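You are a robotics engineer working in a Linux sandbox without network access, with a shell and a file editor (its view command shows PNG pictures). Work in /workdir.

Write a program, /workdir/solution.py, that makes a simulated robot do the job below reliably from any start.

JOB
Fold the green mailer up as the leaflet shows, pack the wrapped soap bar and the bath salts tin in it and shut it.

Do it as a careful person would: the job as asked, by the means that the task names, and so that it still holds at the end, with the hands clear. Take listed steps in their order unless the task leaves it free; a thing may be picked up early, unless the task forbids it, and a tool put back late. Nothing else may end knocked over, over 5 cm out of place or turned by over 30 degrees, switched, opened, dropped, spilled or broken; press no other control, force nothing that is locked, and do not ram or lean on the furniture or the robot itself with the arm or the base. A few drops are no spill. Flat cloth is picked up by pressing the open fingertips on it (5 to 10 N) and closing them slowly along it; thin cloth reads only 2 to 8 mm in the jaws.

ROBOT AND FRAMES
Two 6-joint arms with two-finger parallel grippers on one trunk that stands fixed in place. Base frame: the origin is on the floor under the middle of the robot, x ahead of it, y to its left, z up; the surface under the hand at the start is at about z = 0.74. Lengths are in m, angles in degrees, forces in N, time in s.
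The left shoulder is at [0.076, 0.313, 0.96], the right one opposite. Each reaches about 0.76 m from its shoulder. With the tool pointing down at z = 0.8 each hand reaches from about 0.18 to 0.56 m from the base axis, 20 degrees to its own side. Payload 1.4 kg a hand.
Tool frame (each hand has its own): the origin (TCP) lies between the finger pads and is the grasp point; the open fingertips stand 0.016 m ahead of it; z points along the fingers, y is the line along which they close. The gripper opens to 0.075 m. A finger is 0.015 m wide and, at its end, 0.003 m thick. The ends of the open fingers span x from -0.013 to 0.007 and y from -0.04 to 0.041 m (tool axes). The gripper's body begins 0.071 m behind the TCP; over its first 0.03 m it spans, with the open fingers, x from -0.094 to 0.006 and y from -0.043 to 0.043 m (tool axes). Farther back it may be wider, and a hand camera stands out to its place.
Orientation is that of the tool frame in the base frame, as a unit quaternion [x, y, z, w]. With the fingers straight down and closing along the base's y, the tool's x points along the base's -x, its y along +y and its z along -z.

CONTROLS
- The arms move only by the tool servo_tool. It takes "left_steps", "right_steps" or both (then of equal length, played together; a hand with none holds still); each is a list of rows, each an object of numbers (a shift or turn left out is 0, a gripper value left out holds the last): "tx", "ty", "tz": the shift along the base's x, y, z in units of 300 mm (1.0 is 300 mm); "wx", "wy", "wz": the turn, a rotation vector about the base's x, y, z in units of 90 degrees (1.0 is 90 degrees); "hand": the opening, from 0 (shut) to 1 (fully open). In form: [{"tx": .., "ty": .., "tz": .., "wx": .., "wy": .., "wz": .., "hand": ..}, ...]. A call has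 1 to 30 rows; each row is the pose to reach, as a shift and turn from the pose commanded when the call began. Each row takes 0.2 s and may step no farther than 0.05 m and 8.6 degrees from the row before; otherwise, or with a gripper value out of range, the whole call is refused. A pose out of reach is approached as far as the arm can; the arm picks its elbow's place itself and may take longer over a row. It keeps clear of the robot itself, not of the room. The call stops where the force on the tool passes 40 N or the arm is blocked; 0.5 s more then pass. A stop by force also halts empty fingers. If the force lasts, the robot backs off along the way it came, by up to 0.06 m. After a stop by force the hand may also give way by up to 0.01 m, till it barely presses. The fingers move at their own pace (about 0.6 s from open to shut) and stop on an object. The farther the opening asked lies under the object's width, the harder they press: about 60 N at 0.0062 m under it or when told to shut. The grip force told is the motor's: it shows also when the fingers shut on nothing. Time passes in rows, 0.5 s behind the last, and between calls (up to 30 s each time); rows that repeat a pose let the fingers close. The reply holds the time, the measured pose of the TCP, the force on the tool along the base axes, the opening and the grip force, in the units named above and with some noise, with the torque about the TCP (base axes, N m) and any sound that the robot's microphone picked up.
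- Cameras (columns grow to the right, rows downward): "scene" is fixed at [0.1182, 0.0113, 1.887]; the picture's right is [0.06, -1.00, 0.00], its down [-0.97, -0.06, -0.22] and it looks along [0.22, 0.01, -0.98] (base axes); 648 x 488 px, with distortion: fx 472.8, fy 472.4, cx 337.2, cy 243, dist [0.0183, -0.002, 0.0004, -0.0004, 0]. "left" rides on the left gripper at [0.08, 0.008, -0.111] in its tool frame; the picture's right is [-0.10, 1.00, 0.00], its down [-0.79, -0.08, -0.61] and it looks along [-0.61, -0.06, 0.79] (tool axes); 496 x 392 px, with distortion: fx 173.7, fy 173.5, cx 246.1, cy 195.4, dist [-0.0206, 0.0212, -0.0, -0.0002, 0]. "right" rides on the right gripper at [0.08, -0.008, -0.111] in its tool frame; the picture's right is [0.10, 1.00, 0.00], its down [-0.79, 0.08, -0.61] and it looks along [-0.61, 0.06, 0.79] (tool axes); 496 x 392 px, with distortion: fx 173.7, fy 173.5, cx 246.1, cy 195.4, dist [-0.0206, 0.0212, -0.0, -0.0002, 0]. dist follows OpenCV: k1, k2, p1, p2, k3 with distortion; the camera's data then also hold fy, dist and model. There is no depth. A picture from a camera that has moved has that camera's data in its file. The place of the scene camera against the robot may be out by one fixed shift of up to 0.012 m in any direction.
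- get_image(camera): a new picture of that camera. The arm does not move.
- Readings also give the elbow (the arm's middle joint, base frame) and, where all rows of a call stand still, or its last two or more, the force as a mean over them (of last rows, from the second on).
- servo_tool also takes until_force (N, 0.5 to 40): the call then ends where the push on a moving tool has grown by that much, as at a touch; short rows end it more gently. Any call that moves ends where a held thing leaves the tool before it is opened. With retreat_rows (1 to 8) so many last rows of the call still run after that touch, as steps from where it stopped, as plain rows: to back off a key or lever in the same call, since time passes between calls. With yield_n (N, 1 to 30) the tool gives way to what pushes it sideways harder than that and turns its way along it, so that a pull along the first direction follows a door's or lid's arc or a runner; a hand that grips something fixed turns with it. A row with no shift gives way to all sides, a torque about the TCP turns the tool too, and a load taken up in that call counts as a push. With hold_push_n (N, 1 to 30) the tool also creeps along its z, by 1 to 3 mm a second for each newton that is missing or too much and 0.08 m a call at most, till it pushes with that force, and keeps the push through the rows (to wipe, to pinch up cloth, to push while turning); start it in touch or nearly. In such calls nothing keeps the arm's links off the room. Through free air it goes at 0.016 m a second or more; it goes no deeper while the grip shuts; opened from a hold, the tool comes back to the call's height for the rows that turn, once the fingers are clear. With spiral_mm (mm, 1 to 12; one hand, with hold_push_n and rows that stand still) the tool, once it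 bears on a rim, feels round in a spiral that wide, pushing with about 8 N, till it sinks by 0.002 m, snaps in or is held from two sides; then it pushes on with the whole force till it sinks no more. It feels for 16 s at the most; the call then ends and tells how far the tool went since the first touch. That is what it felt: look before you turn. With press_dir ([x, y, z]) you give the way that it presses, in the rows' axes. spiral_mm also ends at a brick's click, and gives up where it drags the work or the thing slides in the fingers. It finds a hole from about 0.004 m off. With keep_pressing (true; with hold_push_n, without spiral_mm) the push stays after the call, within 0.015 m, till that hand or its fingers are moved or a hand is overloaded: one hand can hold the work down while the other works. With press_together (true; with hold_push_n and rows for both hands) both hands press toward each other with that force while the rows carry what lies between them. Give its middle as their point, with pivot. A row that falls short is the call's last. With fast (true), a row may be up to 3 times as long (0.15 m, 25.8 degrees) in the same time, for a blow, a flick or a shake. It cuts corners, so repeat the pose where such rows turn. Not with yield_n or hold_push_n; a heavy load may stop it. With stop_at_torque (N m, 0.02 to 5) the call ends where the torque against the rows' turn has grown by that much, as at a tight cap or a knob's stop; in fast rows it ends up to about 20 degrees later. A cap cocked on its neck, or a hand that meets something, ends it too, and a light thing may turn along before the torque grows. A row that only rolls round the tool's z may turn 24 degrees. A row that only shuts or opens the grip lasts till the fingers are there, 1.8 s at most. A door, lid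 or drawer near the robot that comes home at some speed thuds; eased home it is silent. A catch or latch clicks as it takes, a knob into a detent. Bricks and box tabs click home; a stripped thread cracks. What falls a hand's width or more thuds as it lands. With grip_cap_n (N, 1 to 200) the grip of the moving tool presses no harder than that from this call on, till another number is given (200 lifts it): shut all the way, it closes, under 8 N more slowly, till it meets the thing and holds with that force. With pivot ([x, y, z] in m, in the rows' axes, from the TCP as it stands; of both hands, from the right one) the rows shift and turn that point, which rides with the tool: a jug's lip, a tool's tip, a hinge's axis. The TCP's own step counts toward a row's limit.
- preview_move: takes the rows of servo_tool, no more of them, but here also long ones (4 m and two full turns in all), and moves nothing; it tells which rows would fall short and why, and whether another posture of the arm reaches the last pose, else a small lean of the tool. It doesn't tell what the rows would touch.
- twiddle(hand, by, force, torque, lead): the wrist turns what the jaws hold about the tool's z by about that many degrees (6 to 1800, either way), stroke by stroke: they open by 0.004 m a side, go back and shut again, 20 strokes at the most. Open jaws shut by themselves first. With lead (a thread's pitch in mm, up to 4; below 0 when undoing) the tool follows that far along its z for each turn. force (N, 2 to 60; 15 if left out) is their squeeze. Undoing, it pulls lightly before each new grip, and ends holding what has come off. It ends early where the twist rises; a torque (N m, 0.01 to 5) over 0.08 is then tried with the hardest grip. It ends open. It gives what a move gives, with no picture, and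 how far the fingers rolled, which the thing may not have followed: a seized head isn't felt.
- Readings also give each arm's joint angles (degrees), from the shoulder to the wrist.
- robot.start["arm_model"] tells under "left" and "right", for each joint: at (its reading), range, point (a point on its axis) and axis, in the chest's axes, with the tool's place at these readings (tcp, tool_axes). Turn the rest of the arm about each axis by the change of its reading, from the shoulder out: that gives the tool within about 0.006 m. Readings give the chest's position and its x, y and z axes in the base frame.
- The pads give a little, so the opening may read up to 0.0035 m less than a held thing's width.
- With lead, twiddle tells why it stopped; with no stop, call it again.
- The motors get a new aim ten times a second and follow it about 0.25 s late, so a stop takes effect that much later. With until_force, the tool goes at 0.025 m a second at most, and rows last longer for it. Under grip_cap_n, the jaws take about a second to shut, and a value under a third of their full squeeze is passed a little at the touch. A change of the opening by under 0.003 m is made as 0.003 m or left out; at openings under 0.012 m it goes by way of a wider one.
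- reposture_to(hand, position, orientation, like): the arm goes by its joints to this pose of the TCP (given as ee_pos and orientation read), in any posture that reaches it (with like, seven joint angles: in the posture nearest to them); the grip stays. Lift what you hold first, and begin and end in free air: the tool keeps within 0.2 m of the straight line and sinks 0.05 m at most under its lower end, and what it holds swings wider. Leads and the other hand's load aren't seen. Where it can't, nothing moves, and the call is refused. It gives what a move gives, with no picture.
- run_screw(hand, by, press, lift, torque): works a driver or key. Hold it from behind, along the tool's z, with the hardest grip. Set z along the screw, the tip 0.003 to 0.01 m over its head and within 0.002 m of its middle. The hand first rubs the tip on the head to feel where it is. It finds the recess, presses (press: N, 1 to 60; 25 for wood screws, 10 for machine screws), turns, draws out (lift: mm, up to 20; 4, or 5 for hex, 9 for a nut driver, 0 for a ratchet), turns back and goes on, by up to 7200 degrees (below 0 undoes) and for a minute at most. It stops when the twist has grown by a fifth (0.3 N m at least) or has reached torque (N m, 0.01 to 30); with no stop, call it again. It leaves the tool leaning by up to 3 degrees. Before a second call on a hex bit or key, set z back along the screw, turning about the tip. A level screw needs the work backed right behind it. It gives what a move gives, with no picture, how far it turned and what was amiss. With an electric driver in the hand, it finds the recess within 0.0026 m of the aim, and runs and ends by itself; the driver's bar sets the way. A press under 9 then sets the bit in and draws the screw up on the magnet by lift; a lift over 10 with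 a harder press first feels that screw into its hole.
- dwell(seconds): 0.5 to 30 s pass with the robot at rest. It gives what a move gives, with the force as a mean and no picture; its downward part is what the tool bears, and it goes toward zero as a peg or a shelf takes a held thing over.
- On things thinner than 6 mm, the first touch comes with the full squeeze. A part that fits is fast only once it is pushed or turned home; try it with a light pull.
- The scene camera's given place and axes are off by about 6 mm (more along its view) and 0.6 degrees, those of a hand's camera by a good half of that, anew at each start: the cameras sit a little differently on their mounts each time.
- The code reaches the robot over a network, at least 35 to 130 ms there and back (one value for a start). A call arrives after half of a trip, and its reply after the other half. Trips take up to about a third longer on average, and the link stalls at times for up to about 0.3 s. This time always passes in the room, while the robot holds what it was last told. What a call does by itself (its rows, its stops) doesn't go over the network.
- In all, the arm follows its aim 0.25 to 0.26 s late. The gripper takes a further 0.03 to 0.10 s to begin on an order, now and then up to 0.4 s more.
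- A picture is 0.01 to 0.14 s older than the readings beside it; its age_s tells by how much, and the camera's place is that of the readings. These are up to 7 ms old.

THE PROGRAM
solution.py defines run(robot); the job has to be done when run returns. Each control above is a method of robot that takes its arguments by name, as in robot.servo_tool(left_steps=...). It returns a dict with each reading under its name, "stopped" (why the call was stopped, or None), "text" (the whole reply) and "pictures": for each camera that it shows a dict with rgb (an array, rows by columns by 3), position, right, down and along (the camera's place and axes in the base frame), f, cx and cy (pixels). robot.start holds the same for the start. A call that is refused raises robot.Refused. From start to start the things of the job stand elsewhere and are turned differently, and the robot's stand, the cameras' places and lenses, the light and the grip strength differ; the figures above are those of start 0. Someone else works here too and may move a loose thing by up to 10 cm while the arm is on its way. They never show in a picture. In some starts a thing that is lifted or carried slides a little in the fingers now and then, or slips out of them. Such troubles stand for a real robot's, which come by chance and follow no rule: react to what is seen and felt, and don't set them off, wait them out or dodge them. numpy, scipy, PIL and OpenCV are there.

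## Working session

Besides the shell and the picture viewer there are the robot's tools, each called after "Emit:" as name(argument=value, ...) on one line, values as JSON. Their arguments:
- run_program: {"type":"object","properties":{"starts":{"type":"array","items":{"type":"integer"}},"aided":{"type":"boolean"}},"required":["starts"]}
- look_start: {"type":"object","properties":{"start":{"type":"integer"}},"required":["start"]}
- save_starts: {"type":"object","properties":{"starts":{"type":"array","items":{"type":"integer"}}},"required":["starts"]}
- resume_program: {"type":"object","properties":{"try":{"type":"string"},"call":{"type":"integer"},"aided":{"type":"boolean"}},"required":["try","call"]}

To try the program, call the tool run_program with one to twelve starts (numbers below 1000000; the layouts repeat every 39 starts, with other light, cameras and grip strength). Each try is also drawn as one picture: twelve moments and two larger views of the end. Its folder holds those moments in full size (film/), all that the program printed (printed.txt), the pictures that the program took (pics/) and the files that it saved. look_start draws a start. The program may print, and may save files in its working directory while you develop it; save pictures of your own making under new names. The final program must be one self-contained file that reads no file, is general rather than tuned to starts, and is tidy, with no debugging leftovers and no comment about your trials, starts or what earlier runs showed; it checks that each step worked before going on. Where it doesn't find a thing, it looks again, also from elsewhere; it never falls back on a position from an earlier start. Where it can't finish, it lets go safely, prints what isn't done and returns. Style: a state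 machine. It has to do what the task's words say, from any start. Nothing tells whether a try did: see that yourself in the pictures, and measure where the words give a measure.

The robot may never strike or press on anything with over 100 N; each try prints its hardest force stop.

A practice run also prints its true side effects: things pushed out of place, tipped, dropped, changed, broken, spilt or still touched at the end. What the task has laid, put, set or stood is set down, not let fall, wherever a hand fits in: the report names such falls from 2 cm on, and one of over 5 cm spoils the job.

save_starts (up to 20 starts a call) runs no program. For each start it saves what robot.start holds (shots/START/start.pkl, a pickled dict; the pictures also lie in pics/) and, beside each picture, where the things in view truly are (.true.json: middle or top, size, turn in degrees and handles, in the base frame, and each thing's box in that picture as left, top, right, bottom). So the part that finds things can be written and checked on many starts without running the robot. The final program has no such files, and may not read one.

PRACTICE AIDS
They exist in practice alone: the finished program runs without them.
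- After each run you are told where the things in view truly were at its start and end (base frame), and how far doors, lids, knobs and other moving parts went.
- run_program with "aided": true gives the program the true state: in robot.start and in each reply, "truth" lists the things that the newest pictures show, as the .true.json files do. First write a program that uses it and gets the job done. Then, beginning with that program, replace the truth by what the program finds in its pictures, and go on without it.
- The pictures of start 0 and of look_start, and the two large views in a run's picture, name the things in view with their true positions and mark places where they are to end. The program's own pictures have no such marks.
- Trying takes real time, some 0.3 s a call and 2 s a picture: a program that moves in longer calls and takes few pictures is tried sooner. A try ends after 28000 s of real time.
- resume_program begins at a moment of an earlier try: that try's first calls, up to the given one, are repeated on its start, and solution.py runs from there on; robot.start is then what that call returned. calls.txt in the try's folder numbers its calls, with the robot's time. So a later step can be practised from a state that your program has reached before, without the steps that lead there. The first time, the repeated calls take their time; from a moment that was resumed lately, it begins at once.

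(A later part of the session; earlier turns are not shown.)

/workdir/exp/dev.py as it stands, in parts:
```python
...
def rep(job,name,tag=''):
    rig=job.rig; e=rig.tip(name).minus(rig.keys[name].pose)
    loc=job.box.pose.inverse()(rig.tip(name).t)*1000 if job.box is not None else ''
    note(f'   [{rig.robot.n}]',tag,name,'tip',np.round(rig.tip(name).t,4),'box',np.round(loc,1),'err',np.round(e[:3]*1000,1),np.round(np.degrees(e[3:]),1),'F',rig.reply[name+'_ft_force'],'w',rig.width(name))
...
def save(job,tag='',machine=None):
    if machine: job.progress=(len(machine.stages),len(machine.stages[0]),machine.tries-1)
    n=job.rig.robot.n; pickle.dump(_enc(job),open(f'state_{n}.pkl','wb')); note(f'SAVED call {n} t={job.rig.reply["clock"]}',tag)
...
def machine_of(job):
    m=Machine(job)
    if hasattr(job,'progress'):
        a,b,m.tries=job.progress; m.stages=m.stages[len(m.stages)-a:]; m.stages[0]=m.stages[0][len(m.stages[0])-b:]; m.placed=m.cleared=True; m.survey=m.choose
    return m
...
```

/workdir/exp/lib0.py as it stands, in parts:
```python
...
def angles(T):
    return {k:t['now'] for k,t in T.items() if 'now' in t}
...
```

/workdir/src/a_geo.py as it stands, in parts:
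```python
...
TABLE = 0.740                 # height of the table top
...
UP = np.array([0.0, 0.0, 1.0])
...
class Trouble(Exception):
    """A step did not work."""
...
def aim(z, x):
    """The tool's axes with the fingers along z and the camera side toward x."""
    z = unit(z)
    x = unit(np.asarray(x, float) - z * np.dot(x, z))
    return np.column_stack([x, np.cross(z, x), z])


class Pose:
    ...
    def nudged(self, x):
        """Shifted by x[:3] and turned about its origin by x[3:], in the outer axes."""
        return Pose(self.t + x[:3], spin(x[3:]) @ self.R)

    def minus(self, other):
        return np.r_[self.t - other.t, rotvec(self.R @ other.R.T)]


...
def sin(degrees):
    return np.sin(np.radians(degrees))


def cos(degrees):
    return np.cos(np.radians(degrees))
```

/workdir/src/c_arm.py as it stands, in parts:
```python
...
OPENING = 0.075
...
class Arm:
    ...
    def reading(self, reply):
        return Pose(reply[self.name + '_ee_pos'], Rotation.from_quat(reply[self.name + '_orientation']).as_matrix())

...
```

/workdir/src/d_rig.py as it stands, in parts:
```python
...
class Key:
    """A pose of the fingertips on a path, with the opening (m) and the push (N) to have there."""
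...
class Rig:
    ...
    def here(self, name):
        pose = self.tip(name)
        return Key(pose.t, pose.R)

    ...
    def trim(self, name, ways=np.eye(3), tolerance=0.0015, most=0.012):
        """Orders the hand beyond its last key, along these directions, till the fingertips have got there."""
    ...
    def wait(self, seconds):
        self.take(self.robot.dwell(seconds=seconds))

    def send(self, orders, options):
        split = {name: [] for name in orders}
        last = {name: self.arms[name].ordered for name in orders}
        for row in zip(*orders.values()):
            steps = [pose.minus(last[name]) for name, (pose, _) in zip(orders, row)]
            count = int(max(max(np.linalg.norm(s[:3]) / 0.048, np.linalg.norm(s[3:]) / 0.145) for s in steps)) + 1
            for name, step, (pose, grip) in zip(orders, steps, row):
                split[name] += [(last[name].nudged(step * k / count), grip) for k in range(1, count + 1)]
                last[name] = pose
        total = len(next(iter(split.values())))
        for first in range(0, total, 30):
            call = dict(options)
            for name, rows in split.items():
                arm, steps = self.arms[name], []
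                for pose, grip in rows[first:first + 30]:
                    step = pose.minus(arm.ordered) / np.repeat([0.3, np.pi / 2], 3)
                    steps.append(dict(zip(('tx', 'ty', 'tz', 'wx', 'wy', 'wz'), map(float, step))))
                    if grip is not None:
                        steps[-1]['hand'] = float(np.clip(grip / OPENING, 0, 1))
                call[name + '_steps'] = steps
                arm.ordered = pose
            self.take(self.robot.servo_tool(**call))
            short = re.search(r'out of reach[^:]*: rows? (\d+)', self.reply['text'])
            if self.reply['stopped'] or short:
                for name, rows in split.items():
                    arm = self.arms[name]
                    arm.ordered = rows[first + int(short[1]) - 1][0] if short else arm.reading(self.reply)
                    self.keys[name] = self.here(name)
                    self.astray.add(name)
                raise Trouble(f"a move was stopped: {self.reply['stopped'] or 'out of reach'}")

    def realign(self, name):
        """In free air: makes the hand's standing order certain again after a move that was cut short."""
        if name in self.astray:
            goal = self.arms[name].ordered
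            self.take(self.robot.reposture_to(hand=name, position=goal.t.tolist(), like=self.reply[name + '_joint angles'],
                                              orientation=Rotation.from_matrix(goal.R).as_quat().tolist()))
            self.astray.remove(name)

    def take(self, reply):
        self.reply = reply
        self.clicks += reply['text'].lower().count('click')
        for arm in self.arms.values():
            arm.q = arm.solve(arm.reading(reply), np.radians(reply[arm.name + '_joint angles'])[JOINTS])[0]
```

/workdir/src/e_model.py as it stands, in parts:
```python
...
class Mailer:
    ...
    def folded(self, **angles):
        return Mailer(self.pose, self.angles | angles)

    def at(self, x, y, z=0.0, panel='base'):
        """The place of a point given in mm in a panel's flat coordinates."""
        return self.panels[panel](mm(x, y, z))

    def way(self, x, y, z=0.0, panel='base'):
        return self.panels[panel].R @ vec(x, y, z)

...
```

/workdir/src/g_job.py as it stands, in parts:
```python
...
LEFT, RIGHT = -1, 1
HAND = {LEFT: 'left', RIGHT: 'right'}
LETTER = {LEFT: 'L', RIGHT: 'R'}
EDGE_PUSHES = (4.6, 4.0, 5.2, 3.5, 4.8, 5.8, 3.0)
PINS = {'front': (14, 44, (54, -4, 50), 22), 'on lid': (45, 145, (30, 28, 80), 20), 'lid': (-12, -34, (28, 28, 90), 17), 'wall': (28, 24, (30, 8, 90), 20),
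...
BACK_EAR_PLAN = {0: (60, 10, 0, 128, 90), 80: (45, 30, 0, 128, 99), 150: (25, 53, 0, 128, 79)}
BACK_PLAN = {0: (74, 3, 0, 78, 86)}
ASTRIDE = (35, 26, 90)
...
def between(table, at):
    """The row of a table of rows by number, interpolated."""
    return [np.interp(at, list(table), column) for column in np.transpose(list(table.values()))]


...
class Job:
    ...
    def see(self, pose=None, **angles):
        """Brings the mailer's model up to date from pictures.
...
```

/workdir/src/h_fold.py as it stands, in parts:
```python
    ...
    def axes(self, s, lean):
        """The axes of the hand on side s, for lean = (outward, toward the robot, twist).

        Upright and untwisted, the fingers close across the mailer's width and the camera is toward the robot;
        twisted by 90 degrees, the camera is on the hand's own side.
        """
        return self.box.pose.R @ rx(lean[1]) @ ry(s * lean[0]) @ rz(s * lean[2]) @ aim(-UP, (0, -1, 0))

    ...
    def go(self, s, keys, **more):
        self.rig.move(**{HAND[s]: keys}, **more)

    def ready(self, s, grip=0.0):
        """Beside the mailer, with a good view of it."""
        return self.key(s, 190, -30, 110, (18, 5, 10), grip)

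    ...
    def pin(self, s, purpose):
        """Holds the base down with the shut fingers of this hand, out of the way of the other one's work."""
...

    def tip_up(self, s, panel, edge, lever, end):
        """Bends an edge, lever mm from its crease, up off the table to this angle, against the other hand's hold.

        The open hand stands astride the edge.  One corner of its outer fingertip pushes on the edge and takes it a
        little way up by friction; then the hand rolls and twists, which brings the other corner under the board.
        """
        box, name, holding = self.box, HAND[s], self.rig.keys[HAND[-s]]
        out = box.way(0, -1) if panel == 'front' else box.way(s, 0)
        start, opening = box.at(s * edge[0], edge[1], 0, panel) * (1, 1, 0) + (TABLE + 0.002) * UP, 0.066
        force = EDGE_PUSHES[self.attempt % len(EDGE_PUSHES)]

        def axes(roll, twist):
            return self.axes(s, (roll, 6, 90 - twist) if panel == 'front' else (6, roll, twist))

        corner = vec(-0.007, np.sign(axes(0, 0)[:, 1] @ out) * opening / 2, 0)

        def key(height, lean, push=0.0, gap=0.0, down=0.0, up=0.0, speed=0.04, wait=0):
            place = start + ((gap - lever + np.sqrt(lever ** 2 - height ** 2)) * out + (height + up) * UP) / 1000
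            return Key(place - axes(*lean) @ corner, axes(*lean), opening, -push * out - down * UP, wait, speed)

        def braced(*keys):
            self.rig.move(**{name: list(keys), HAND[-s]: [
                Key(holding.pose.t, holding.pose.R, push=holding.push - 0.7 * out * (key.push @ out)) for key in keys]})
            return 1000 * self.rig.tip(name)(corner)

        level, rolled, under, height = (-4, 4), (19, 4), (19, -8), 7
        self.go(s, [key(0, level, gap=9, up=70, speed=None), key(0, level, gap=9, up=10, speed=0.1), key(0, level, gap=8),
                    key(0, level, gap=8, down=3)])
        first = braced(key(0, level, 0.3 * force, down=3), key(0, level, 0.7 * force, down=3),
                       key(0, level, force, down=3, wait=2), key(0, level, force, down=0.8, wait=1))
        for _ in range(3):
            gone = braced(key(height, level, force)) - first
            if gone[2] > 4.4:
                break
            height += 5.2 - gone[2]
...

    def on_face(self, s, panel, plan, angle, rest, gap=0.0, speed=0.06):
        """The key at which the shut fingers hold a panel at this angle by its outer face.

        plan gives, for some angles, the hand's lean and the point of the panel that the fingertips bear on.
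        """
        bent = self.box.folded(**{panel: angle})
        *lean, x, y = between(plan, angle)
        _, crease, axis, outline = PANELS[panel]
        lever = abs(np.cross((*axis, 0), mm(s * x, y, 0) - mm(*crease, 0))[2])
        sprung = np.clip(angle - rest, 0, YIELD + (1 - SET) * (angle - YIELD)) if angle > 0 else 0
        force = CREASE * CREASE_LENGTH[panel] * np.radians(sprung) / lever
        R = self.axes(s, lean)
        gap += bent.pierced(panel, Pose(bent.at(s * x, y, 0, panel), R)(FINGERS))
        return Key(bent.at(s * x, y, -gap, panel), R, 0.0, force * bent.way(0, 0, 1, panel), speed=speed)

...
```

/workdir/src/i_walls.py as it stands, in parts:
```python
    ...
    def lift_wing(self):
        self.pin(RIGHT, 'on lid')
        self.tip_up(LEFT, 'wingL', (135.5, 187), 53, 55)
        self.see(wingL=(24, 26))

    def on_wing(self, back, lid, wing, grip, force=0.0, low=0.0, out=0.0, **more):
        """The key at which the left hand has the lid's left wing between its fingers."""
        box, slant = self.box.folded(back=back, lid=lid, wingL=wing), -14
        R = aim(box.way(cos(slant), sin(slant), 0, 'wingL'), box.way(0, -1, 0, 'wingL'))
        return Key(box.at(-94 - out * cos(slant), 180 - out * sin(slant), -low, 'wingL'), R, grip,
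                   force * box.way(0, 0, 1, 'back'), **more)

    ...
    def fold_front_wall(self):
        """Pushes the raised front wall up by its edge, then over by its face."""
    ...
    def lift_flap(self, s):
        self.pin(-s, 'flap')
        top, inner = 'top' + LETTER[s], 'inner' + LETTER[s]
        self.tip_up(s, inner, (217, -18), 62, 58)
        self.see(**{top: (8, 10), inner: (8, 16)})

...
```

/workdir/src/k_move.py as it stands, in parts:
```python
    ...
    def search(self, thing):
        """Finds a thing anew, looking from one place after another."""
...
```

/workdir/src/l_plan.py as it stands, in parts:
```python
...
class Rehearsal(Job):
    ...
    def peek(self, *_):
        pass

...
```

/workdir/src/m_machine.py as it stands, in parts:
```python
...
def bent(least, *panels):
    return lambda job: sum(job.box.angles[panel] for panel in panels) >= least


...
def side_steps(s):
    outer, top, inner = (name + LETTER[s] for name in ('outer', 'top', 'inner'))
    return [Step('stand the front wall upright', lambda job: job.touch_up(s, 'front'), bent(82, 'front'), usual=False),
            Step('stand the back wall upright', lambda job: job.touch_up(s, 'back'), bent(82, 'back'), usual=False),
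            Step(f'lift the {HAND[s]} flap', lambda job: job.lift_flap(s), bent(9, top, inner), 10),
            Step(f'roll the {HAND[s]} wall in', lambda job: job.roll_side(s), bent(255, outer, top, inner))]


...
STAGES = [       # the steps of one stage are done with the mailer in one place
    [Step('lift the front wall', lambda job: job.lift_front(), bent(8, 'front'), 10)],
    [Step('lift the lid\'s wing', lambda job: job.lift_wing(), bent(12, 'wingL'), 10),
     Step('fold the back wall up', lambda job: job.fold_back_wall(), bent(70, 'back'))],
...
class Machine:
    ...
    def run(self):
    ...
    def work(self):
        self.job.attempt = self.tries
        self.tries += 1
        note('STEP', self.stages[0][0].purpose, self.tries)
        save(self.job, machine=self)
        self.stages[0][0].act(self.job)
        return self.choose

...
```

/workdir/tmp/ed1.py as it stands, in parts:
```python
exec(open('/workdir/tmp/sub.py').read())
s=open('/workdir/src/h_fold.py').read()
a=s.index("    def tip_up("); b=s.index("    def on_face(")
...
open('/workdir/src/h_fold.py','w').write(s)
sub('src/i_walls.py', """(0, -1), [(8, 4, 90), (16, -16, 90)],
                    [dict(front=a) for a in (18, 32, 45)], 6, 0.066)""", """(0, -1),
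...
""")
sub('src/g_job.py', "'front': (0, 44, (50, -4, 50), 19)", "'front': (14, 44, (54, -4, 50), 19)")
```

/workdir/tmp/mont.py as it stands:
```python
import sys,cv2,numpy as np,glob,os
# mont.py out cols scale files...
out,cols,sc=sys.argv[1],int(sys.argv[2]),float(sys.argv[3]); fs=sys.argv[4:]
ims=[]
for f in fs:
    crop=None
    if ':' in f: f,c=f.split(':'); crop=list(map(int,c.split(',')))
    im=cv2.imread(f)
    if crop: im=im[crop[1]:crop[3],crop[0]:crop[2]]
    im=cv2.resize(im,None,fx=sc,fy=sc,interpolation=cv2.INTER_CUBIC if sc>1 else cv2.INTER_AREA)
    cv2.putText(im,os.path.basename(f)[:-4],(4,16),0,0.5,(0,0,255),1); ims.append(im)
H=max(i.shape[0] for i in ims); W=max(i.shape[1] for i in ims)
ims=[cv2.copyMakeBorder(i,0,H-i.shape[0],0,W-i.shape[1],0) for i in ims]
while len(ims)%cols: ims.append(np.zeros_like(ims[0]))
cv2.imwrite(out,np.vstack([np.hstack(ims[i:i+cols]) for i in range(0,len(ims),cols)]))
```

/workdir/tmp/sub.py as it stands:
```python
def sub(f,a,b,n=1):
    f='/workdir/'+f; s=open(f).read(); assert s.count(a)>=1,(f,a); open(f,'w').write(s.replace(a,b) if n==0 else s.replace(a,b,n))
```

```bash
cd /workdir && grep -l "pressed" runs/0[5-8]*/log.txt | tail -30 | tr '\n' ' '; echo; grep -h -B8 -A6 "click" runs/08[0-5]*/log.txt | cut -c1-220 | sed 's/  */ /g; s/M \[[^]]*\]//' | tail -50; ls runs/105_start6/pics | awk -F_ '$1>=358 && $1<=384' | grep png | tr '\n' ' '
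```

```text
runs/051_start8/log.txt runs/055_start8/log.txt runs/057_start8/log.txt runs/058_start8/log.txt runs/059_start8/log.txt runs/066_start8/log.txt runs/067_start8/log.txt runs/069_start8/log.txt runs/070_start8/log.txt runs/072_start8/log.txt runs/073_start8/log.txt runs/074_start8/log.txt runs/079_start8/log.txt 
358_scene.png 365_left.png 366_right.png 367_scene.png 369_right.png 376_right.png 379_left.png 380_right.png 381_scene.png 383_right.png 
```

```bash
cd /workdir && for r in 066 067 069 070 072 073 074; do echo "== $r"; grep -h -i -E "click|outer up|135|rolled|leaned|pinched|pressed" runs/${r}_start8/log.txt | grep -v "tip \[" | cut -c1-200 | sed 's/  */ /g; s/M \[[^]]*\]//; s/ lid=[-0-9()+]*//; s/ wingL=[-0-9()+]*//; s/yaw.*tilt 0//' | tail -12; done; cat last; ls runs/105_start6/pics | wc -l; ls runs/105_start6/film
```

```text
== 066
[206] open, pressed   front=84 back=84 outerR=90 topR=83 innerR=97 earFR=90 earBR=90 wingR=9 earFL=-10 earBL=-26
== 067
[201] open, pressed   front=83 back=83 outerR=90 topR=73 innerR=105 earFR=90 earBR=90 wingR=9 earFL=-10 earBL=-26
== 069
[130] pressed 148   front=151 back=81 earFR=-28 earBR=-26 earFL=-28 earBL=-26
[136] pressed 148   front=152 back=81 earFR=-35 earBR=-26 earFL=-35 earBL=-26
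[142] pressed 160   front=163 back=81 earFR=-73 earBR=-26 earFL=-73 earBL=-26
[147] pressed 160   front=162 back=81 earFR=-72 earBR=-26 earFL=-72 earBL=-26
[155] pressed 170   front=166 back=81 earFR=-82 earBR=-26 outerL=0 earFL=-82 earBL=-26
== 070
[104] pressed front 150   front=78 back=88 earFR=1 earBL=-41
== 072
[104] pressed front 150   front=154 back=89 earFR=-40 earBR=-41 earFL=-40 earBL=-41
[118] pressed earBR 155   front=94 back=85 earFR=-29 earBR=-42 wingR=10 earFL=-33 earBL=-41
[129] pressed earFR 155   front=82 back=85 earFR=148 earBR=-42 earFL=-33 earBL=-41
[135] earF   front=82 back=85 earFR=86 earFL=-33 earBL=-41
SAVED call 135 t=232.0 
SAVED call 135 t=232.0 end
== 073
[120] pressed earBR 155   front=94 back=84 earFR=-29 earBR=153 wingR=10 earFL=-33
[129] pressed earFR 158   front=82 back=84 earFR=141 earBR=89 wingR=10 earFL=-33
[135] ears R   front=82 back=84 earFR=82 earBR=89 earFL=-33 earBL=-41
SAVED call 135 t=234.2 
[144] pressed earBL 155   front=83 back=67 earFR=82 earBR=89 earFL=-32 earBL=135
[152] pressed earFL 158   front=75 back=68 earFR=82 earBR=89 earFL=150 earBL=78
== 074
[119] pressed earBR 155   front=94 back=84 earFR=-29 earBR=154 wingR=10 earFL=-33 earBL=-41
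[127] pressed earFR 158   front=85 back=84 earFR=144 earBR=89 earFL=-33 earBL=-41
[144] pressed earBL 155   front=82 back=71 earFR=68 earBR=89 earFL=-33 earBL=142
[152] pressed earFL 158   front=81 back=71 earFR=68 earBR=89 earFL=159 earBL=83
[187] outer up   front=92 back=86 earFR=68 earBR=89 outerL=90 topL=11 innerL=28 earFL=91 earBL=90
[189] rolled   front=91 back=86 earFR=68 earBR=89 outerL=90 topL=21 innerL=139 earFL=90 earBL=90
[191] pinched   front=91 back=86 earFR=68 earBR=89 outerL=90 topL=52 innerL=127 earFL=90 earBL=90
#!/bin/bash
# last cols scale [glob] : montage of the last run's pictures
d=$(ls -d /workdir/runs/* | tail -1)
python3 /workdir/tmp/mont.py /workdir/tmp/m.png $1 $2 $(ls $d/pics/${3:-*}.png | tail -${4:-12})
384
00_0s.png
01_43s.png
02_113s.png
03_151s.png
04_221s.png
05_293s.png
06_393s.png
07_461s.png
08_538s.png
09_598s.png
10_724s.png
11_790s.png
```

```bash
cd /workdir && for r in 074 075 076 077 078 079 080; do echo "== $r"; grep -h -i -E "click|outer up|135|rolled|leaned|pinched|pressed|down|side" runs/${r}_start8/log.txt | grep -v "tip \[" | cut -c1-200 | sed 's/  */ /g; s/M \[[^]]*\]//; s/ lid=[-0-9()+]*//; s/ wingL=[-0-9()+]*//; s/yaw.*tilt 0//' | tail -11; done; ls runs/105_start6/pics/*.png | sed 's/.*\///' | sed -n '150,175p' | tr '\n' ' '; head -5 runs/105_start6/calls.txt; grep -n get_image runs/105_start6/calls.txt | awk -F: '{print NR, $0}' | awk '$2+0>=358 && $2+0<=378' | cut -c1-80
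```

```text
== 074
[119] pressed earBR 155   front=94 back=84 earFR=-29 earBR=154 wingR=10 earFL=-33 earBL=-41
[127] pressed earFR 158   front=85 back=84 earFR=144 earBR=89 earFL=-33 earBL=-41
[144] pressed earBL 155   front=82 back=71 earFR=68 earBR=89 earFL=-33 earBL=142
[152] pressed earFL 158   front=81 back=71 earFR=68 earBR=89 earFL=159 earBL=83
[187] outer up   front=92 back=86 earFR=68 earBR=89 outerL=90 topL=11 innerL=28 earFL=91 earBL=90
[189] rolled   front=91 back=86 earFR=68 earBR=89 outerL=90 topL=21 innerL=139 earFL=90 earBL=90
[191] pinched   front=91 back=86 earFR=68 earBR=89 outerL=90 topL=52 innerL=127 earFL=90 earBL=90
== 075
[193] leaned   front=91 back=86 earFR=68 earBR=89 outerL=90 topL=48 innerL=128 earFL=90
== 076
== 077
[188] outer up   front=92 back=86 earFR=68 earBR=89 outerL=90 topL=9 innerL=26 earFL=91 earBL=90
[196] 135   front=91 back=86 earFR=68 earBR=89 outerL=88 topL=77 innerL=66 earFL=90 earBL=89
[198] rolled   front=91 back=86 earFR=68 earBR=89 outerL=89 topL=83 innerL=88 earFL=90 earBL=89
[200] pinched   front=91 back=86 earFR=68 earBR=89 outerL=90 topL=71 innerL=109 earFL=90 earBL=90
== 078
[202] leaned   front=91 back=86 earFR=68 earBR=89 outerL=89 topL=70 innerL=101 earFL=90 earBL=89
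 TEXT 207 heard: click, click
== 079
[231] pressed earFR 158   front=91 back=87 earFR=150 earBR=89 wingR=10 outerL=90 topL=89 innerL=90 earBL=90
[246] outer up   front=91 back=87 outerR=90 topR=8 innerR=21 earFR=90 earBR=90 wingR=10 outerL=90 topL=89 innerL=90
[254] 135   front=91 back=87 outerR=80 topR=65 innerR=48 earFR=91 earBR=89 wingR=10 outerL=90 topL=89 innerL=90
[256] rolled   front=91 back=87 outerR=89 topR=77 innerR=95 earFR=90 earBR=90 wingR=10 outerL=90 topL=89 innerL=90
[258] leaned   front=91 back=87 outerR=89 topR=73 innerR=99 earFR=90 earBR=90 wingR=10 outerL=90 topL=89 innerL=90
[260] pinched   front=91 back=87 outerR=90 topR=72 innerR=108 earFR=90 earBR=90 wingR=10 outerL=90 topL=89 innerL=90
[262] pressed   front=91 back=87 outerR=90 topR=88 innerR=93 earFR=90 earBR=90 wingR=10 outerL=90 topL=89 innerL=90
 TEXT 263 heard: click, click
[267] rolled   front=91 back=89 outerR=90 topR=88 innerR=91 earFR=90 earBR=90 wingR=10 outerL=90 topL=89 innerL=90
== 080
[299] under   front=91 back=90 tuck=57 outerR=90 topR=88 innerR=91 wingR=135 outerL=90 topL=89 innerL=90
[301] pinched   front=91 back=90 tuck=57 outerR=90 topR=88 innerR=91 wingR=160 outerL=90 topL=89 innerL=90
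379_left.png 380_right.png 381_scene.png 383_right.png 387_left.png 388_right.png 389_scene.png 392_right.png 394_right.png 396_right.png 398_right.png 400_right.png 402_right.png 405_right.png 407_right.png 410_left.png 411_right.png 412_scene.png 414_right.png 418_right.png 420_right.png 422_right.png 424_right.png 426_right.png 428_right.png 431_right.png 1 1.7 s servo_tool
2 1.8 s get_image
3 1.9 s get_image
4 2.0 s get_image
5 4.7 s servo_tool
153 358:358 648.6 s get_image
154 361:361 656.9 s get_image
155 363:363 660.3 s get_image
156 365:365 662.1 s get_image
157 367:367 664.8 s get_image
158 369:369 667.4 s get_image
159 371:371 669.6 s get_image
160 374:374 674.0 s get_image
161 376:376 676.4 s get_image
```

```bash
cd /workdir && rm -f tmp/m.png; python3 tmp/mont.py tmp/m.png 3 1.0 $(for n in 392 394 396 398 400 407; do echo runs/105_start6/pics/${n}_right.png; done); for s in 8 2; do grep -E "outer up|135  |\. 135|\. rolled|leaned|pinched|\. pressed M" runs/105_start$s/log.txt | cut -c1-200 | sed 's/  */ /g; s/M \[[^]]*\]//; s/ lid=[-0-9()+]*//; s/ wingL=[-0-9()+]*//; s/tilt 0//' | head -8; done
```

```text
[410] . outer up  yaw -87.0  front=88 back=81 outerR=90 topR=13 innerR=20 earFR=90 earBR=90 earFL=83 earBL=83
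[412] . 135  yaw -87.0  front=88 back=81 outerR=89 topR=68 innerR=81 earFR=89 earBR=89 earFL=83 earBL=83
[414] . rolled  yaw -87.0  front=88 back=81 outerR=90 topR=63 innerR=107 earFR=90 earBR=89 earFL=83 earBL=83
[416] . leaned  yaw -87.0  front=88 back=82 outerR=90 topR=56 innerR=113 earFR=90 earBR=89 earFL=83 earBL=83
[418] . pinched  yaw -87.0  front=88 back=82 outerR=90 topR=59 innerR=121 earFR=90 earBR=90 earFL=83 earBL=83
[420] . pressed  yaw -87.0  front=88 back=83 outerR=90 topR=65 innerR=115 earFR=90 earBR=90 earFL=83 earBL=83
[423] . pinched  yaw -87.0  front=88 back=82 outerR=90 topR=62 innerR=118 earFR=90 earBR=90 earFL=83 earBL=83
[425] . pressed  yaw -87.0  front=88 back=83 outerR=90 topR=65 innerR=115 earFR=90 earBR=90 earFL=83 earBL=83
[410] . outer up  yaw -89.0  front=90 back=80 outerR=90 topR=20 innerR=11 earFR=90 earBR=90 earFL=86 earBL=82
[412] . 135  yaw -89.0  front=90 back=81 outerR=89 topR=70 innerR=73 earFR=89 earBR=89 earFL=86 earBL=82
[414] . rolled  yaw -89.0  front=90 back=81 outerR=89 topR=65 innerR=104 earFR=90 earBR=89 earFL=86 earBL=82
[416] . leaned  yaw -89.0  front=90 back=82 outerR=90 topR=59 innerR=109 earFR=90 earBR=89 earFL=86 earBL=82
[418] . pinched  yaw -89.0  front=90 back=82 outerR=90 topR=63 innerR=117 earFR=90 earBR=90 earFL=86 earBL=82
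[420] . pressed  yaw -89.0  front=90 back=82 outerR=90 topR=67 innerR=113 earFR=90 earBR=90 earFL=86 earBL=82
[423] . pinched  yaw -89.0  front=90 back=82 outerR=90 topR=67 innerR=113 earFR=90 earBR=90 earFL=86 earBL=82
[425] . pressed  yaw -89.0  front=90 back=83 outerR=90 topR=69 innerR=111 earFR=90 earBR=90 earFL=86 earBL=82
```

View /workdir/tmp/m.png

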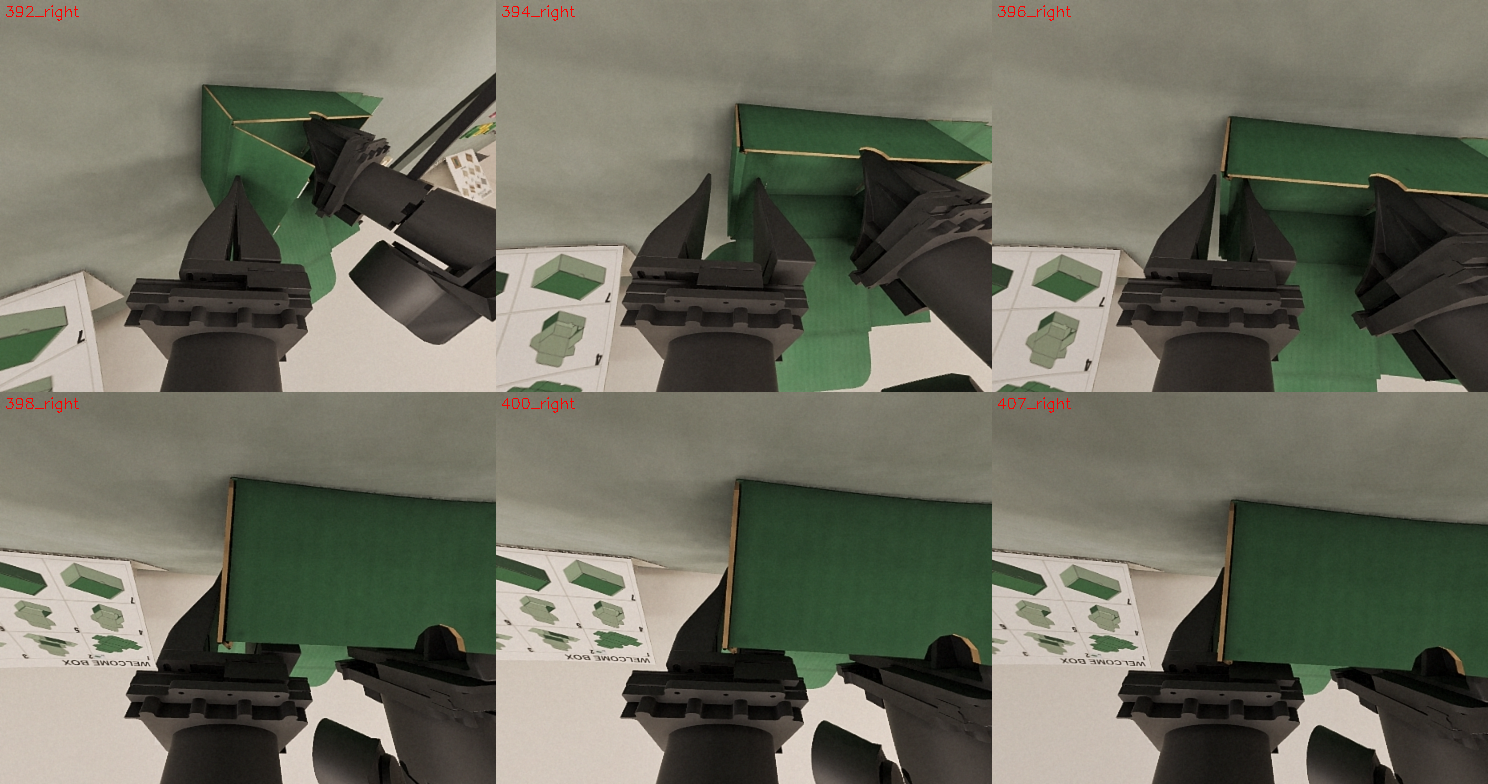

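```bash
cd /workdir && grep -n -A32 "def roll_side" old/src_085/*.py | cut -d- -f3- | cut -c1-170; grep -E "tip \[" runs/079_start8/log.txt | sed -n '/\[246\]/,/\[267\]/p' | cut -c1-170 | sed 's/  */ /g'; grep -E "tip \[" runs/078_start8/log.txt | cut -c1-170 | sed 's/  */ /g' | tail -6;  grep -v "tip \[" runs/078_start8/log.txt | cut -c1-200 | sed 's/  */ /g' | tail -8
```

```text
old/src_085/i_walls.py:68:    def roll_side(self, s):
        """Slides under the raised flap, stands the outer wall up and rolls the inner wall in over the ears."""
        def flap(*a, **more):
            return self.on_flap(s, *a, **more)

        self.go(s, [self.key(s, 245, -20, 60, (30, 10, 0)), self.key(s, 236, -8, 14, (54, 10, 0)),
                    *[self.key(s, x, -8, z, (54, 10, 0), speed=0.05) for x, z in ((230, 4), (200, 3), (170, 4))]])
        self.go(s, [flap(15, 10, 42, 11, 52, 1.5), flap(35, 10, 40, 11, 45, 1.5), flap(55, 10, 35, 11, 38, 1.5),
                    flap(75, 10, 32, 10, 32, 1.5), flap(91, 12, 28, 10, 28, 1.5)], speed=0.06)
        self.peek(s, 'outer up')
        self.go(s, flap(91, 35, 28, 10, 24, 3.5, 28, wait=2), speed=0.04)
        self.peek(s, '35')
        self.go(s, flap(91, 65, 28, 10, 18, 4, 28, off=2.5), speed=0.04)
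        self.peek(s, '65')
        self.go(s, flap(91, 92, 28, 10, 10, 4, 28, off=1.5), speed=0.04)
        self.peek(s, '92')
        self.go(s, flap(90, 90, 45, 22, 5, 3, 28, off=1), speed=0.04)
        self.peek(s, '135')
        self.go(s, [flap(90, 90, 60, 32, 2, 2.5, 28, off=1), flap(90, 90, 75, 40, 0, 2, 22, off=1)], speed=0.04)
        self.peek(s, 'rolled')
        self.go(s, [self.key(s, 88.4, y, z, (0, front, 0), 0.018) for y, z, front in ((-8, 22, 15), (10, 30, 35), (30, 30, 52))],
                speed=0.06)
        self.peek(s, 'leaned')
        lean, clicks = (0, 52, 0), self.rig.clicks
        for force in (12, 16):
            self.go(s, self.key(s, 88.4, 30, 28, lean, wait=7), squeeze=3)
            self.peek(s, 'pinched')
            self.go(s, self.key(s, 88.4, 30, 21, lean, push=-force * UP, wait=3), speed=0.02)
            self.peek(s, 'pressed')
            self.go(s, self.key(s, 88.4, 30, 28, lean, 0.016, wait=2), speed=0.04)
            if self.rig.clicks > clicks:
                break
        self.go(s, [self.key(s, 88.4, 30, 30, lean, 0.03, wait=1), self.key(s, 88.4, 0, 90, (0, 40, 0), 0.03), self.ready(s)])
 [246] right tip [ 0.3552 -0.0787 0.8206] box [81.4 -6.9 79.6] err [1.1 3.4 3.1] [ 1.2 -0.2 0.4] F [-3.5, -2.9, 1.2] w 0.0
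 [248] right tip [ 0.3561 -0.0804 0.8139] box [83.1 -6. 72.9] err [0.9 9.2 5.1] [ 2.3 -0.1 0.8] F [-3.7, -2.3, 3.5] w 0.0281
 [250] right tip [ 0.3556 -0.0823 0.8025] box [84.9 -6.5 61.5] err [ 0.6 3.6 -0. ] [ 0.9 -0.1 0.6] F [-2.9, -2.4, 3.2] w 0.0281
 [252] right tip [ 0.3551 -0.0877 0.7988] box [90.4 -7. 57.8] err [ 0.5 -1.1 2.3] [ 0.6 0.2 -0.1] F [-4.0, -3.0, 5.8] w 0.0281
 [254] right tip [ 0.3551 -0.087 0.7992] box [89.7 -7. 58.2] err [ 0.7 -6. 12.3] [-0.3 0.2 -0. ] F [-4.4, -5.3, 11.1] w 0.0278
 [256] right tip [ 0.3548 -0.0841 0.7647] box [86.8 -7.3 23.7] err [ 0.7 -1.1 0.1] [-0.5 0.8 0.2] F [0.4, 0.1, 3.1] w 0.022
 [258] right tip [ 0.3901 -0.082 0.7701] box [84.6 28. 29.1] err [-2. 3.8 -0.9] [0.9 0.7 0.7] F [0.2, 0.1, 1.2] w 0.018
 [260] right tip [ 0.3926 -0.0814 0.771 ] box [84. 30.5 30. ] err [0.5 4.4 2. ] [ 1.1 -0.2 0.4] F [-2.1, 0.1, 3.8] w 0.0064
 [262] right tip [ 0.3893 -0.0819 0.7586] box [84.4 27.2 17.6] err [-2.8 4. -3.4] [0.7 0.7 0.7] F [-0.2, 0.5, 14.0] w 0.0064
 [204] left tip [0.3935 0.0887 0.7699] box [-85.2 30.8 28.9] err [ 0.8 -3.2 1.9] [-0.8 -0.5 -0.1] F [-2.1, -1.2, 3.7] w 0.0064
 [206] left tip [0.3938 0.0886 0.7638] box [-85. 31.1 22.8] err [ 1.1 -3.4 2.8] [-0.7 -0.7 -0.2] F [-1.6, 0.3, 7.8] w 0.0064
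 [208] left tip [0.3914 0.0888 0.7585] box [-85.3 28.8 17.5] err [-1.2 -3.1 -2.5] [-0.4 0.3 -0.5] F [0.5, -0.6, 12.3] w 0.0064
 [210] left tip [0.3879 0.091 0.7554] box [-87.4 25.2 14.4] err [-4.8 -1. -5.6] [-0.2 1.3 -0.7] F [3.5, -3.8, 10.3] w 0.0064
 [213] left tip [0.3853 0.0839 0.7536] box [-80.3 22.7 12.6] err [-7.4 -8.1 -7.4] [-1.4 2.9 -1.8] F [3.7, -1.4, 13.2] w 0.0302
 [215] left tip [0.3847 0.0987 0.7643] box [-95.2 22. 23.3] err [-8. 6.8 -6.7] [1.4 1.5 0.1] F [0.7, -0.4, -2.7] w 0.0351
SAVED call 210 t=355.8 
[213] open M [0.366, 0.011, 0.741] yaw -89.0 tilt 0 front=91 back=87 earFR=68 earBR=89 outerL=90 topL=89 innerL=91 earFL=90 earBL=90 wingL=1
 topL=88.9 innerL=90.9 outerL=89.5
[215] lifted M [0.366, 0.011, 0.741] yaw -89.0 tilt 0 front=91 back=87 earFR=68 earBR=89 outerL=90 topL=89 innerL=90 earFL=90 earBL=90 wingL=1
 topL=88.9 innerL=90.4 outerL=89.6
[219] free M [0.366, 0.011, 0.741] yaw -89.0 tilt 0 front=91 back=87 earFR=68 earBR=89 wingR=10 outerL=90 topL=89 innerL=90 earFL=90 earBL=90
SAVED call 219 t=368.3 
SAVED call 219 t=368.3 end
```

```bash
cd /workdir && grep -A1 -h -E "back over|over 1[456]" runs/0[5-8]*/log.txt | cut -c1-200 | sed 's/  */ /g' | tail -12; grep -n -A26 "def on_wing" old/src_085/i_walls.py | cut -d- -f2- | cut -c1-170; grep -n -A3 "^PINS" old/src_085/*.py | cut -c1-200; grep -l "back=8[89]" runs/0[5-7]*/log.txt | head -5
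```

```text
[86] back over M [0.371, 0.008, 0.741] yaw -91.0 tilt 0 front=15 back=152 lid=-56 earBR=-34 wingR=22 wingL=1
 [86] right tip [ 0.3507 -0.094 0.8292] box [92.3 -7.3 88.2] err [ 5.5 0.5 18.5] [ 2.4 -4.2 0.8] F [-4.7, -8.1, 12.1] w 0.0012
5:    def on_wing(self, back, lid, wing, grip, force=0.0, low=0.0, out=0.0, **more):
        """The key at which the right hand has the lid's right wing between its fingers."""
        box, slant = self.box.folded(back=back, lid=lid, wingR=wing), -18
        R = aim(box.way(-cos(slant), sin(slant), 0, 'wingR'), box.way(0, -1, 0, 'wingR'))
        return Key(box.at(94 + out * cos(slant), 178 - out * sin(slant), -low, 'wingR'), R, grip,
                   force * box.way(0, 0, 1, 'back'), **more)

    def fold_back_wall(self):
        """Takes the raised lid by its wing and folds the back wall over with it, the lid staying upright."""
        lid, key = self.box.angles['lid'], self.on_wing
        self.go(1, [key(0, lid, 42, 0.046, low=16, out=out, speed=speed)
                    for out, speed in ((90, None), (45, 0.08), (3, 0.05))])
        self.go(1, [key(3, lid + 5, 37, 0.02, low=5, speed=0.04), key(5, lid + 10, 30, 0.006, speed=0.04)])
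        self.go(1, key(5, lid + 10, 30, 0.0, wait=5), squeeze=40)
        self.peek(1, 'gripped')
        self.go(1, [key(a, lid + 12, 26, 0.0, 0.8) for a in steps(10, 55, 10)] +
                [key(a, np.interp(a, (55, 160), (lid + 12, -68)), 22, 0.0, np.interp(a, (140, 160), (2, 3.5)))
                 for a in steps(63, 160, 10)], speed=0.08)
        self.rig.trim('right', self.box.folded(back=160).way(0, 0, 1, 'back')[None])
        self.peek(1, 'back over')
        self.rig.wait(12)
        self.go(1, [key(a, np.interp(a, (88, 160), (-24, -68)), np.interp(a, (88, 160), (0, 22)), 0.0,
                        np.interp(a, (88, 160), (0, 2))) for a in steps(150, 88, 10)], speed=0.08)
        self.go(1, [key(88, -24, 0, 0.04, wait=3), key(88, -24, 5, 0.04, out=70)])
        self.go(1, [self.key(1, 220, 60, 150, (50, 0, 20)), self.ready(1)])

    def fold_front_wall(self):
runs/070_start8/log.txt
runs/071_start8/log.txt
runs/072_start8/log.txt
runs/073_start8/log.txt
runs/074_start8/log.txt
```

```bash
cd /workdir && cat > tmp/e.py <<'EOF'
exec(open('/workdir/tmp/sub.py').read())
s=open('src/h_fold.py').read()
a=s.index("    def tip_up("); b=s.index("    def on_face(")
s=s[:a]+'''    def tip_up(self, s, panel, edge, lever, end):
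        """Bends an edge, lever mm from its crease, up off the table to this angle.

        The open hand stands astride the edge.  Closing softly, its outer fingertip pushes on the edge with an even
        force, and so takes it along by friction.
        """
        box, opening = self.box, 0.066
        out = box.way(0, -1) if panel == 'front' else box.way(s, 0)
        start = box.at(s * edge[0], edge[1], 0, panel) * (1, 1, 0) + (TABLE + 0.002) * UP
        squeeze, push, tilt = EDGE_PUSHES[self.attempt % len(EDGE_PUSHES)]
        R = self.axes(s, (0, tilt, 90) if panel == 'front' else (tilt, 0, 0))
        across = R[:, 1] * np.sign(R[:, 1] @ out) * opening / 2

        def key(angle, grip=opening, push=0.0, down=0.0, gap=0.0, up=0.0, speed=0.04, wait=0):
            place = start + ((gap - lever + lever * cos(angle)) * out + (lever * sin(angle) + up) * UP) / 1000
            return Key(place - across, R, grip, -push * out - down * UP, wait, speed)

        self.go(s, [key(0, gap=9, up=70, speed=None), key(0, gap=9, up=10, speed=0.1), key(0, gap=8), key(0, gap=8, down=3)])
        self.go(s, [*[key(0, push=k * push, down=3, wait=k > 0.9) for k in (0.3, 0.7, 1)], key(0, push=push, down=0.8, wait=1)])
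        self.go(s, key(0, 0.0, push, 0.8, wait=6), squeeze=squeeze)
        rep(self, HAND[s], 'closed')
        self.go(s, [key(a, 0.0, push * np.interp(a, (20, 50), (1, 0.6))) for a in steps(6, end, 6)])
        self.peek(s, 'tipped')
        self.go(s, [key(end, OPENING, wait=2, speed=0.1), key(end, gap=20, up=6, speed=0.1)], squeeze=40)
        self.go(s, [key(0, gap=5, up=90, speed=None), self.ready(s)])

'''+s[b:]
open('src/h_fold.py','w').write(s)
sub('src/g_job.py',"EDGE_PUSHES = (4.6, 4.0, 5.2, 3.5, 4.8, 5.8, 3.0)","EDGE_PUSHES = ((2.5, 3.5, 6), (3, 4, 5), (2, 3, 7), (3.5, 4.5, 4))        # the grip's and the arm's push (N), and the tilt")
s=open('src/i_walls.py').read()
a=s.index("    def on_wing("); b=s.index("    def fold_front_wall(")
s=s[:a]+'''    def on_wing(self, back, lid, wing, grip=0.0, force=0.0, out=0.0, **more):
        """The key at which the left hand has the lid's left wing between its fingers."""
        box, slant = self.box.folded(back=back, lid=lid, wingL=wing), -14
        R = aim(box.way(cos(slant), sin(slant), 0, 'wingL'), box.way(0, -1, 0, 'wingL'))
        return Key(box.at(-103, 180, 0, 'wingL') - R[:, 2] * out / 1000, R, grip, force * box.way(0, 0, 1, 'back'), **more)

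    def fold_back_wall(self):
        """Takes the lid by its raised wing and folds the back wall over with it, the lid staying upright."""
        self.pin(RIGHT, 'lid')
        wing, key = max(self.box.angles['wingL'], 34), self.on_wing
        self.go(LEFT, [key(0, 8, wing + 8, 0.024, out=85), key(0, 0, wing, 0.024, out=45, speed=0.08),
                       key(0, 0, wing, 0.024, speed=0.05)])
        self.peek(LEFT, 'astride')
        self.go(LEFT, key(0, 0, wing, wait=5), squeeze=40)
        self.peek(LEFT, 'gripped')
        self.go(LEFT, [key(*between(BACK_WALL_PLAN, a)[:3], 0.0, between(BACK_WALL_PLAN, a)[3]) for a in steps(3, 162, 8)], speed=0.08)
        self.rig.trim('left', self.box.folded(back=162).way(0, 0, 1, 'back')[None], most=0.02)
        self.peek(LEFT, 'back over')
        self.rig.wait(12)
        self.go(LEFT, [key(a, np.interp(a, (88, 162), (-24, -70)), 10, 0.0,
                           np.interp(a, (88, 162), (0, 2))) for a in steps(150, 88, 10)], speed=0.08)
        self.go(LEFT, [key(88, -24, 10, 0.04, wait=3), key(88, -24, 15, 0.04, out=55),
                       self.key(LEFT, 220, 60, 150, (50, 0, 20)), self.ready(LEFT)])
        self.see(back=(86, 25), lid=(-30, 25), wingL=(24, 24), earBL=(-20, 30), earBR=(-20, 30))

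'''+s[b:]
s=s.replace("[key(*between(BACK_WALL_PLAN, a)[:3], 0.0, between(BACK_WALL_PLAN, a)[3]) for a in steps(3, 162, 8)]","[key(a, lid, angle, 0.0, force) for a in steps(3, 162, 8)\n                       for lid, angle, force in [between(BACK_WALL_PLAN, a)]]")
s=s.replace("self.tip_up(LEFT, 'wingL', (135.5, 187), 53, 55)\n        self.see(wingL=(24, 26))","self.tip_up(LEFT, 'wingL', (135.5, 187), 53, 62)\n        self.see(wingL=(34, 36))")
open('src/i_walls.py','w').write(s)
sub('src/g_job.py',"BACK_PLAN = {","BACK_WALL_PLAN = {3: (12, 34, 0.5), 10: (28, 28, 0.8), 55: (30, 24, 1.0), 140: (-50, 13, 2.5), 162: (-70, 10, 4.0)}\nBACK_PLAN = {")
# sending: go on where the robot took a touch for a held thing
s=open('src/d_rig.py').read()
a=s.index("    def send("); b=s.index("    def realign(")
s=s[:a]+'''    def send(self, orders, options):
        """Plays the orders in calls of 30 rows at most, and in rows that are short enough."""
        while next(iter(orders.values())):
            last = {name: self.arms[name].ordered for name in orders}
            split = {name: [] for name in orders}
            for row in zip(*orders.values()):
                steps = [pose.minus(last[name]) for name, (pose, _) in zip(orders, row)]
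                count = int(max(max(np.linalg.norm(s[:3]) / 0.048, np.linalg.norm(s[3:]) / 0.145) for s in steps)) + 1
                for name, step, (pose, grip) in zip(orders, steps, row):
                    split[name] += [(last[name].nudged(step * k / count), grip) for k in range(1, count + 1)]
                    last[name] = pose
            played = self.play({name: rows[:30] for name, rows in split.items()}, options)
            orders = {name: rows[played:] for name, rows in split.items()}

    def play(self, orders, options):
        """Makes one call, and gives the number of rows that it got through."""
        call = dict(options)
        for name, rows in orders.items():
            arm, steps = self.arms[name], []
            for pose, grip in rows:
                step = pose.minus(arm.ordered) / np.repeat([0.3, np.pi / 2], 3)
                steps.append(dict(zip(('tx', 'ty', 'tz', 'wx', 'wy', 'wz'), map(float, step))))
                if grip is not None:
                    steps[-1]['hand'] = float(np.clip(grip / OPENING, 0, 1))
            call[name + '_steps'] = steps
            arm.ordered = pose
        self.take(self.robot.servo_tool(**call))
        short = re.search(r'out of reach[^:]*: rows? (\\d+)', self.reply['text'])
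        emptied = re.search(r'stopped in row (\\d+)[^:]*: the held thing left', self.reply['text'])
        if not (self.reply['stopped'] or short):
            return len(steps)
        for name, rows in orders.items():
            arm = self.arms[name]
            arm.ordered = rows[int(short[1]) - 1][0] if short else arm.reading(self.reply)
        if emptied and not short:                 # a mere touch of both fingers counts as a hold; grips are checked apart
            return max(1, int(emptied[1]) - 1)
        for name in orders:
            self.keys[name] = self.here(name)
            self.astray.add(name)
        raise Trouble(f"a move was stopped: {self.reply['stopped'] or 'out of reach'}")

'''+s[b:]
open('src/d_rig.py','w').write(s)
sub('src/m_machine.py',"bent(12, 'wingL'), 10)","bent(25, 'wingL'), 8)")
sub('src/m_machine.py',"bent(8, 'front'), 10)","bent(8, 'front'), 8)")
sub('src/m_machine.py',"bent(9, top, inner), 10)","bent(9, top, inner), 8)")
EOF
python3 tmp/e.py; cat > exp/upto.py <<'EOF'
def main(job):
    m=machine_of(job); work=m.work
    def w():
        if m.stages[0][0].purpose.startswith(STOP) or m.tries>=TRIES: save(job,'stop',m); return None
        return work()
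    m.work=w; m.run()
EOF
cat > mku <<'EOF'
#!/bin/bash
# mku "stop purpose" tries [state]: the machine up to a step
(echo "STOP='$1'; TRIES=$2"; cat /workdir/exp/upto.py) > /workdir/tmp/upto.py; /workdir/mk.py /workdir/tmp/upto.py $3
EOF
chmod +x mku; ./mku "lift the left flap" 2 runs/105_start8/state_128.pkl;  export OMP_NUM_THREADS=1 OPENBLAS_NUM_THREADS=1; timeout 400 python3 -u tmp/drym.py 8 > tmp/d8.txt 2>&1;  grep -E "^(drag \[|PLACE|TROU|Done|Not|tip_up|fold_back|Trace|.*Error)" tmp/d8.txt | cut -c1-200
```

```text
drag [ 0.4334 -0.0181] -94 clear 108
PLACE [0.38  0.    0.741] -86 0 0 room 26 here 30 gap 0.061
drag [0.38 0.  ] -86 clear 232
PLACE [0.332 0.    0.741] -82 1 1 room 6 here -90 gap 0.049
drag [0.332 0.   ] -82 clear 278
fold_back_wall:1290 l rows 17 room 9@11  table3@16
fold_back_wall:1293 l rows 6 room 14@0  wingL0@1 table3@0
fold_back_wall:1295 l rows 31 room 6@30 arm 57@30 wingL-0@0
PLACE [0.38  0.    0.741] -86 8 8 room 14 here -30 gap 0.049
drag [0.38 0.  ] -86 clear 268
tip_up:1225 r rows 6 room 39@1  wingR7@0
tip_up:1228 l rows 10 room 40@9  wingL-1@8
tip_up:1230 l rows 5 room 40@0  wingL-1@0
PLACE [0.38  0.    0.741] -86 2 2 room 9 here 9 gap 0.0
PLACE [0.38  0.    0.741] -86 3 3 room 18 here 18 gap 0.0
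Done: the mailer is folded, packed and shut.
```

```bash
cd /workdir && sed -i "s/self.tip_up(s, inner, (217, -18), 62, 58)/self.tip_up(s, inner, (217, -33), 62, 52)/" src/i_walls.py && ./mku "lift the left flap" 2 runs/105_start8/state_128.pkl; cat > ls1 <<'EOF'
#!/bin/bash
# ls1 dir [from-regex] [n]: compact log
sed -n "/${2:-.}/,\$p" $1/log.txt | grep -v "^SAVED\|^search\|^blank\|^calibrated" | sed -E 's/ +/ /g; s/M \[([^,]*), ([^,]*),[^]]*\]/M \1 \2/; s/ tilt 0 / /; s/ tip \[[^]]*\]//; s/\. 0/.0/g; s/ [0-9.]+s at / /; s/\[ /[/g; s/ \]/]/g; s/; the commanded.*//' | sed -E "s/ (${DROP:-zzz})\*?=[-0-9()+]+//g" | cut -c1-${W:-210} | head -${3:-60}
EOF
chmod +x ls1
```

```text
(no output)
```

Emit:
resume_program(try="105_start8", call=128, aided=true)

```text
start 8: the program ran to its end; ended at 198 s after 0 calls; force stops 0; side effects: none; picture: runs/107_start8/film.png
truly, at the start (base frame, m): green mailer middle [0.437, -0.01, 0.741], turned -93.0 degrees; wrapped soap bar middle [0.572, 0.149, 0.749], turned -123.0 degrees; green mailer inside top [0.441, -0.011, 0.742], turned -93.0 degrees; bath salts tin middle [0.582, -0.338, 0.749], turned 94.0 degrees; green mailer left inner wall middle [0.447, 0.178, 0.741], turned to 0.0 degrees (shut 90.0, open 0.0); green mailer left wall top middle [0.445, 0.145, 0.741], turned to 0.0 degrees (shut 90.0, open 0.0); green mailer right inner wall middle [0.428, -0.198, 0.741], turned to 0.0 degrees (shut 90.0, open 0.0); green mailer left front ear middle [0.358, 0.107, 0.741], turned to -0.0 degrees (shut 90.0, open 0.0); green mailer left outer wall middle [0.443, 0.111, 0.741], turned to -0.0 degrees (shut 90.0, open 0.0); green mailer right wall top middle [0.43, -0.165, 0.741], turned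 to 0.0 degrees (shut 90.0, open 0.0)
truly, at the end (base frame, m): green mailer middle [0.347, 0.052, 0.741], turned -82.0 degrees; wrapped soap bar middle [0.493, 0.475, 0.749], turned -174.0 degrees; green mailer inside top [0.351, 0.053, 0.742], turned -82.0 degrees; bath salts tin middle [0.383, -0.459, 0.749], turned 120.0 degrees; green mailer right inner wall middle [0.375, -0.134, 0.741], turned to 0.0 degrees (shut 90.0, open 0.0); green mailer left inner wall middle [0.32, 0.239, 0.741], turned to 0.0 degrees (shut 90.0, open 0.0); green mailer right wall top middle [0.37, -0.101, 0.741], turned to -0.0 degrees (shut 90.0, open 0.0); green mailer left wall top middle [0.325, 0.206, 0.741], turned to -0.0 degrees (shut 90.0, open 0.0); green mailer right outer wall middle [0.365, -0.068, 0.741], turned to -0.0 degrees (shut 90.0, open 0.0); green mailer left outer wall middle [0.329, 0.173, 0.741], turned to -0.0 degrees (shut 90.0, open 0.0); green mailer left front ear middle [0.248, 0.152, 0.75], turned to -0.0 degrees (shut 90.0, open 0.0); green mailer right front ear middle [0.281, -0.072, 0.75], turned to 0.0 degrees (shut 90.0, open 0.0); green mailer right back ear middle [0.448, -0.047, 0.741], turned to 0.0 degrees (shut 90.0, open 0.0); green mailer left back ear middle [0.415, 0.177, 0.741], turned to 0.0 degrees (shut 90.0, open 0.0); green mailer front wall middle [0.263, 0.04, 0.75], turned to 16.8 degrees (shut 90.0, open 0.0); green mailer right lid wing middle [0.535, -0.027, 0.741], turned to 0.0 degrees (shut 90.0, open 0.0)
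truly, parts that move: green mailer left inner wall turns from 90 (shut) to 0 (open) degrees: 0 at the start, 0 to 0 on the way, 0 at the end; green mailer left wall top turns from 90 (shut) to 0 (open) degrees: 0 at the start, 0 to 0 on the way, -0 at the end; green mailer right inner wall turns from 90 (shut) to 0 (open) degrees: 0 at the start, 0 to 0 on the way, 0 at the end; green mailer left front ear turns from 90 (shut) to 0 (open) degrees: -0 at the start, -0 to -0 on the way, -0 at the end; green mailer left outer wall turns from 90 (shut) to 0 (open) degrees: -0 at the start, -0 to -0 on the way, -0 at the end; green mailer right wall top turns from 90 (shut) to 0 (open) degrees: 0 at the start, 0 to 0 on the way, -0 at the end; green mailer right outer wall turns from 90 (shut) to 0 (open) degrees: -0 at the start, -0 to -0 on the way, -0 at the end; green mailer right front ear turns from 90 (shut) to 0 (open) degrees: 0 at the start, 0 to 0 on the way, 0 at the end
```

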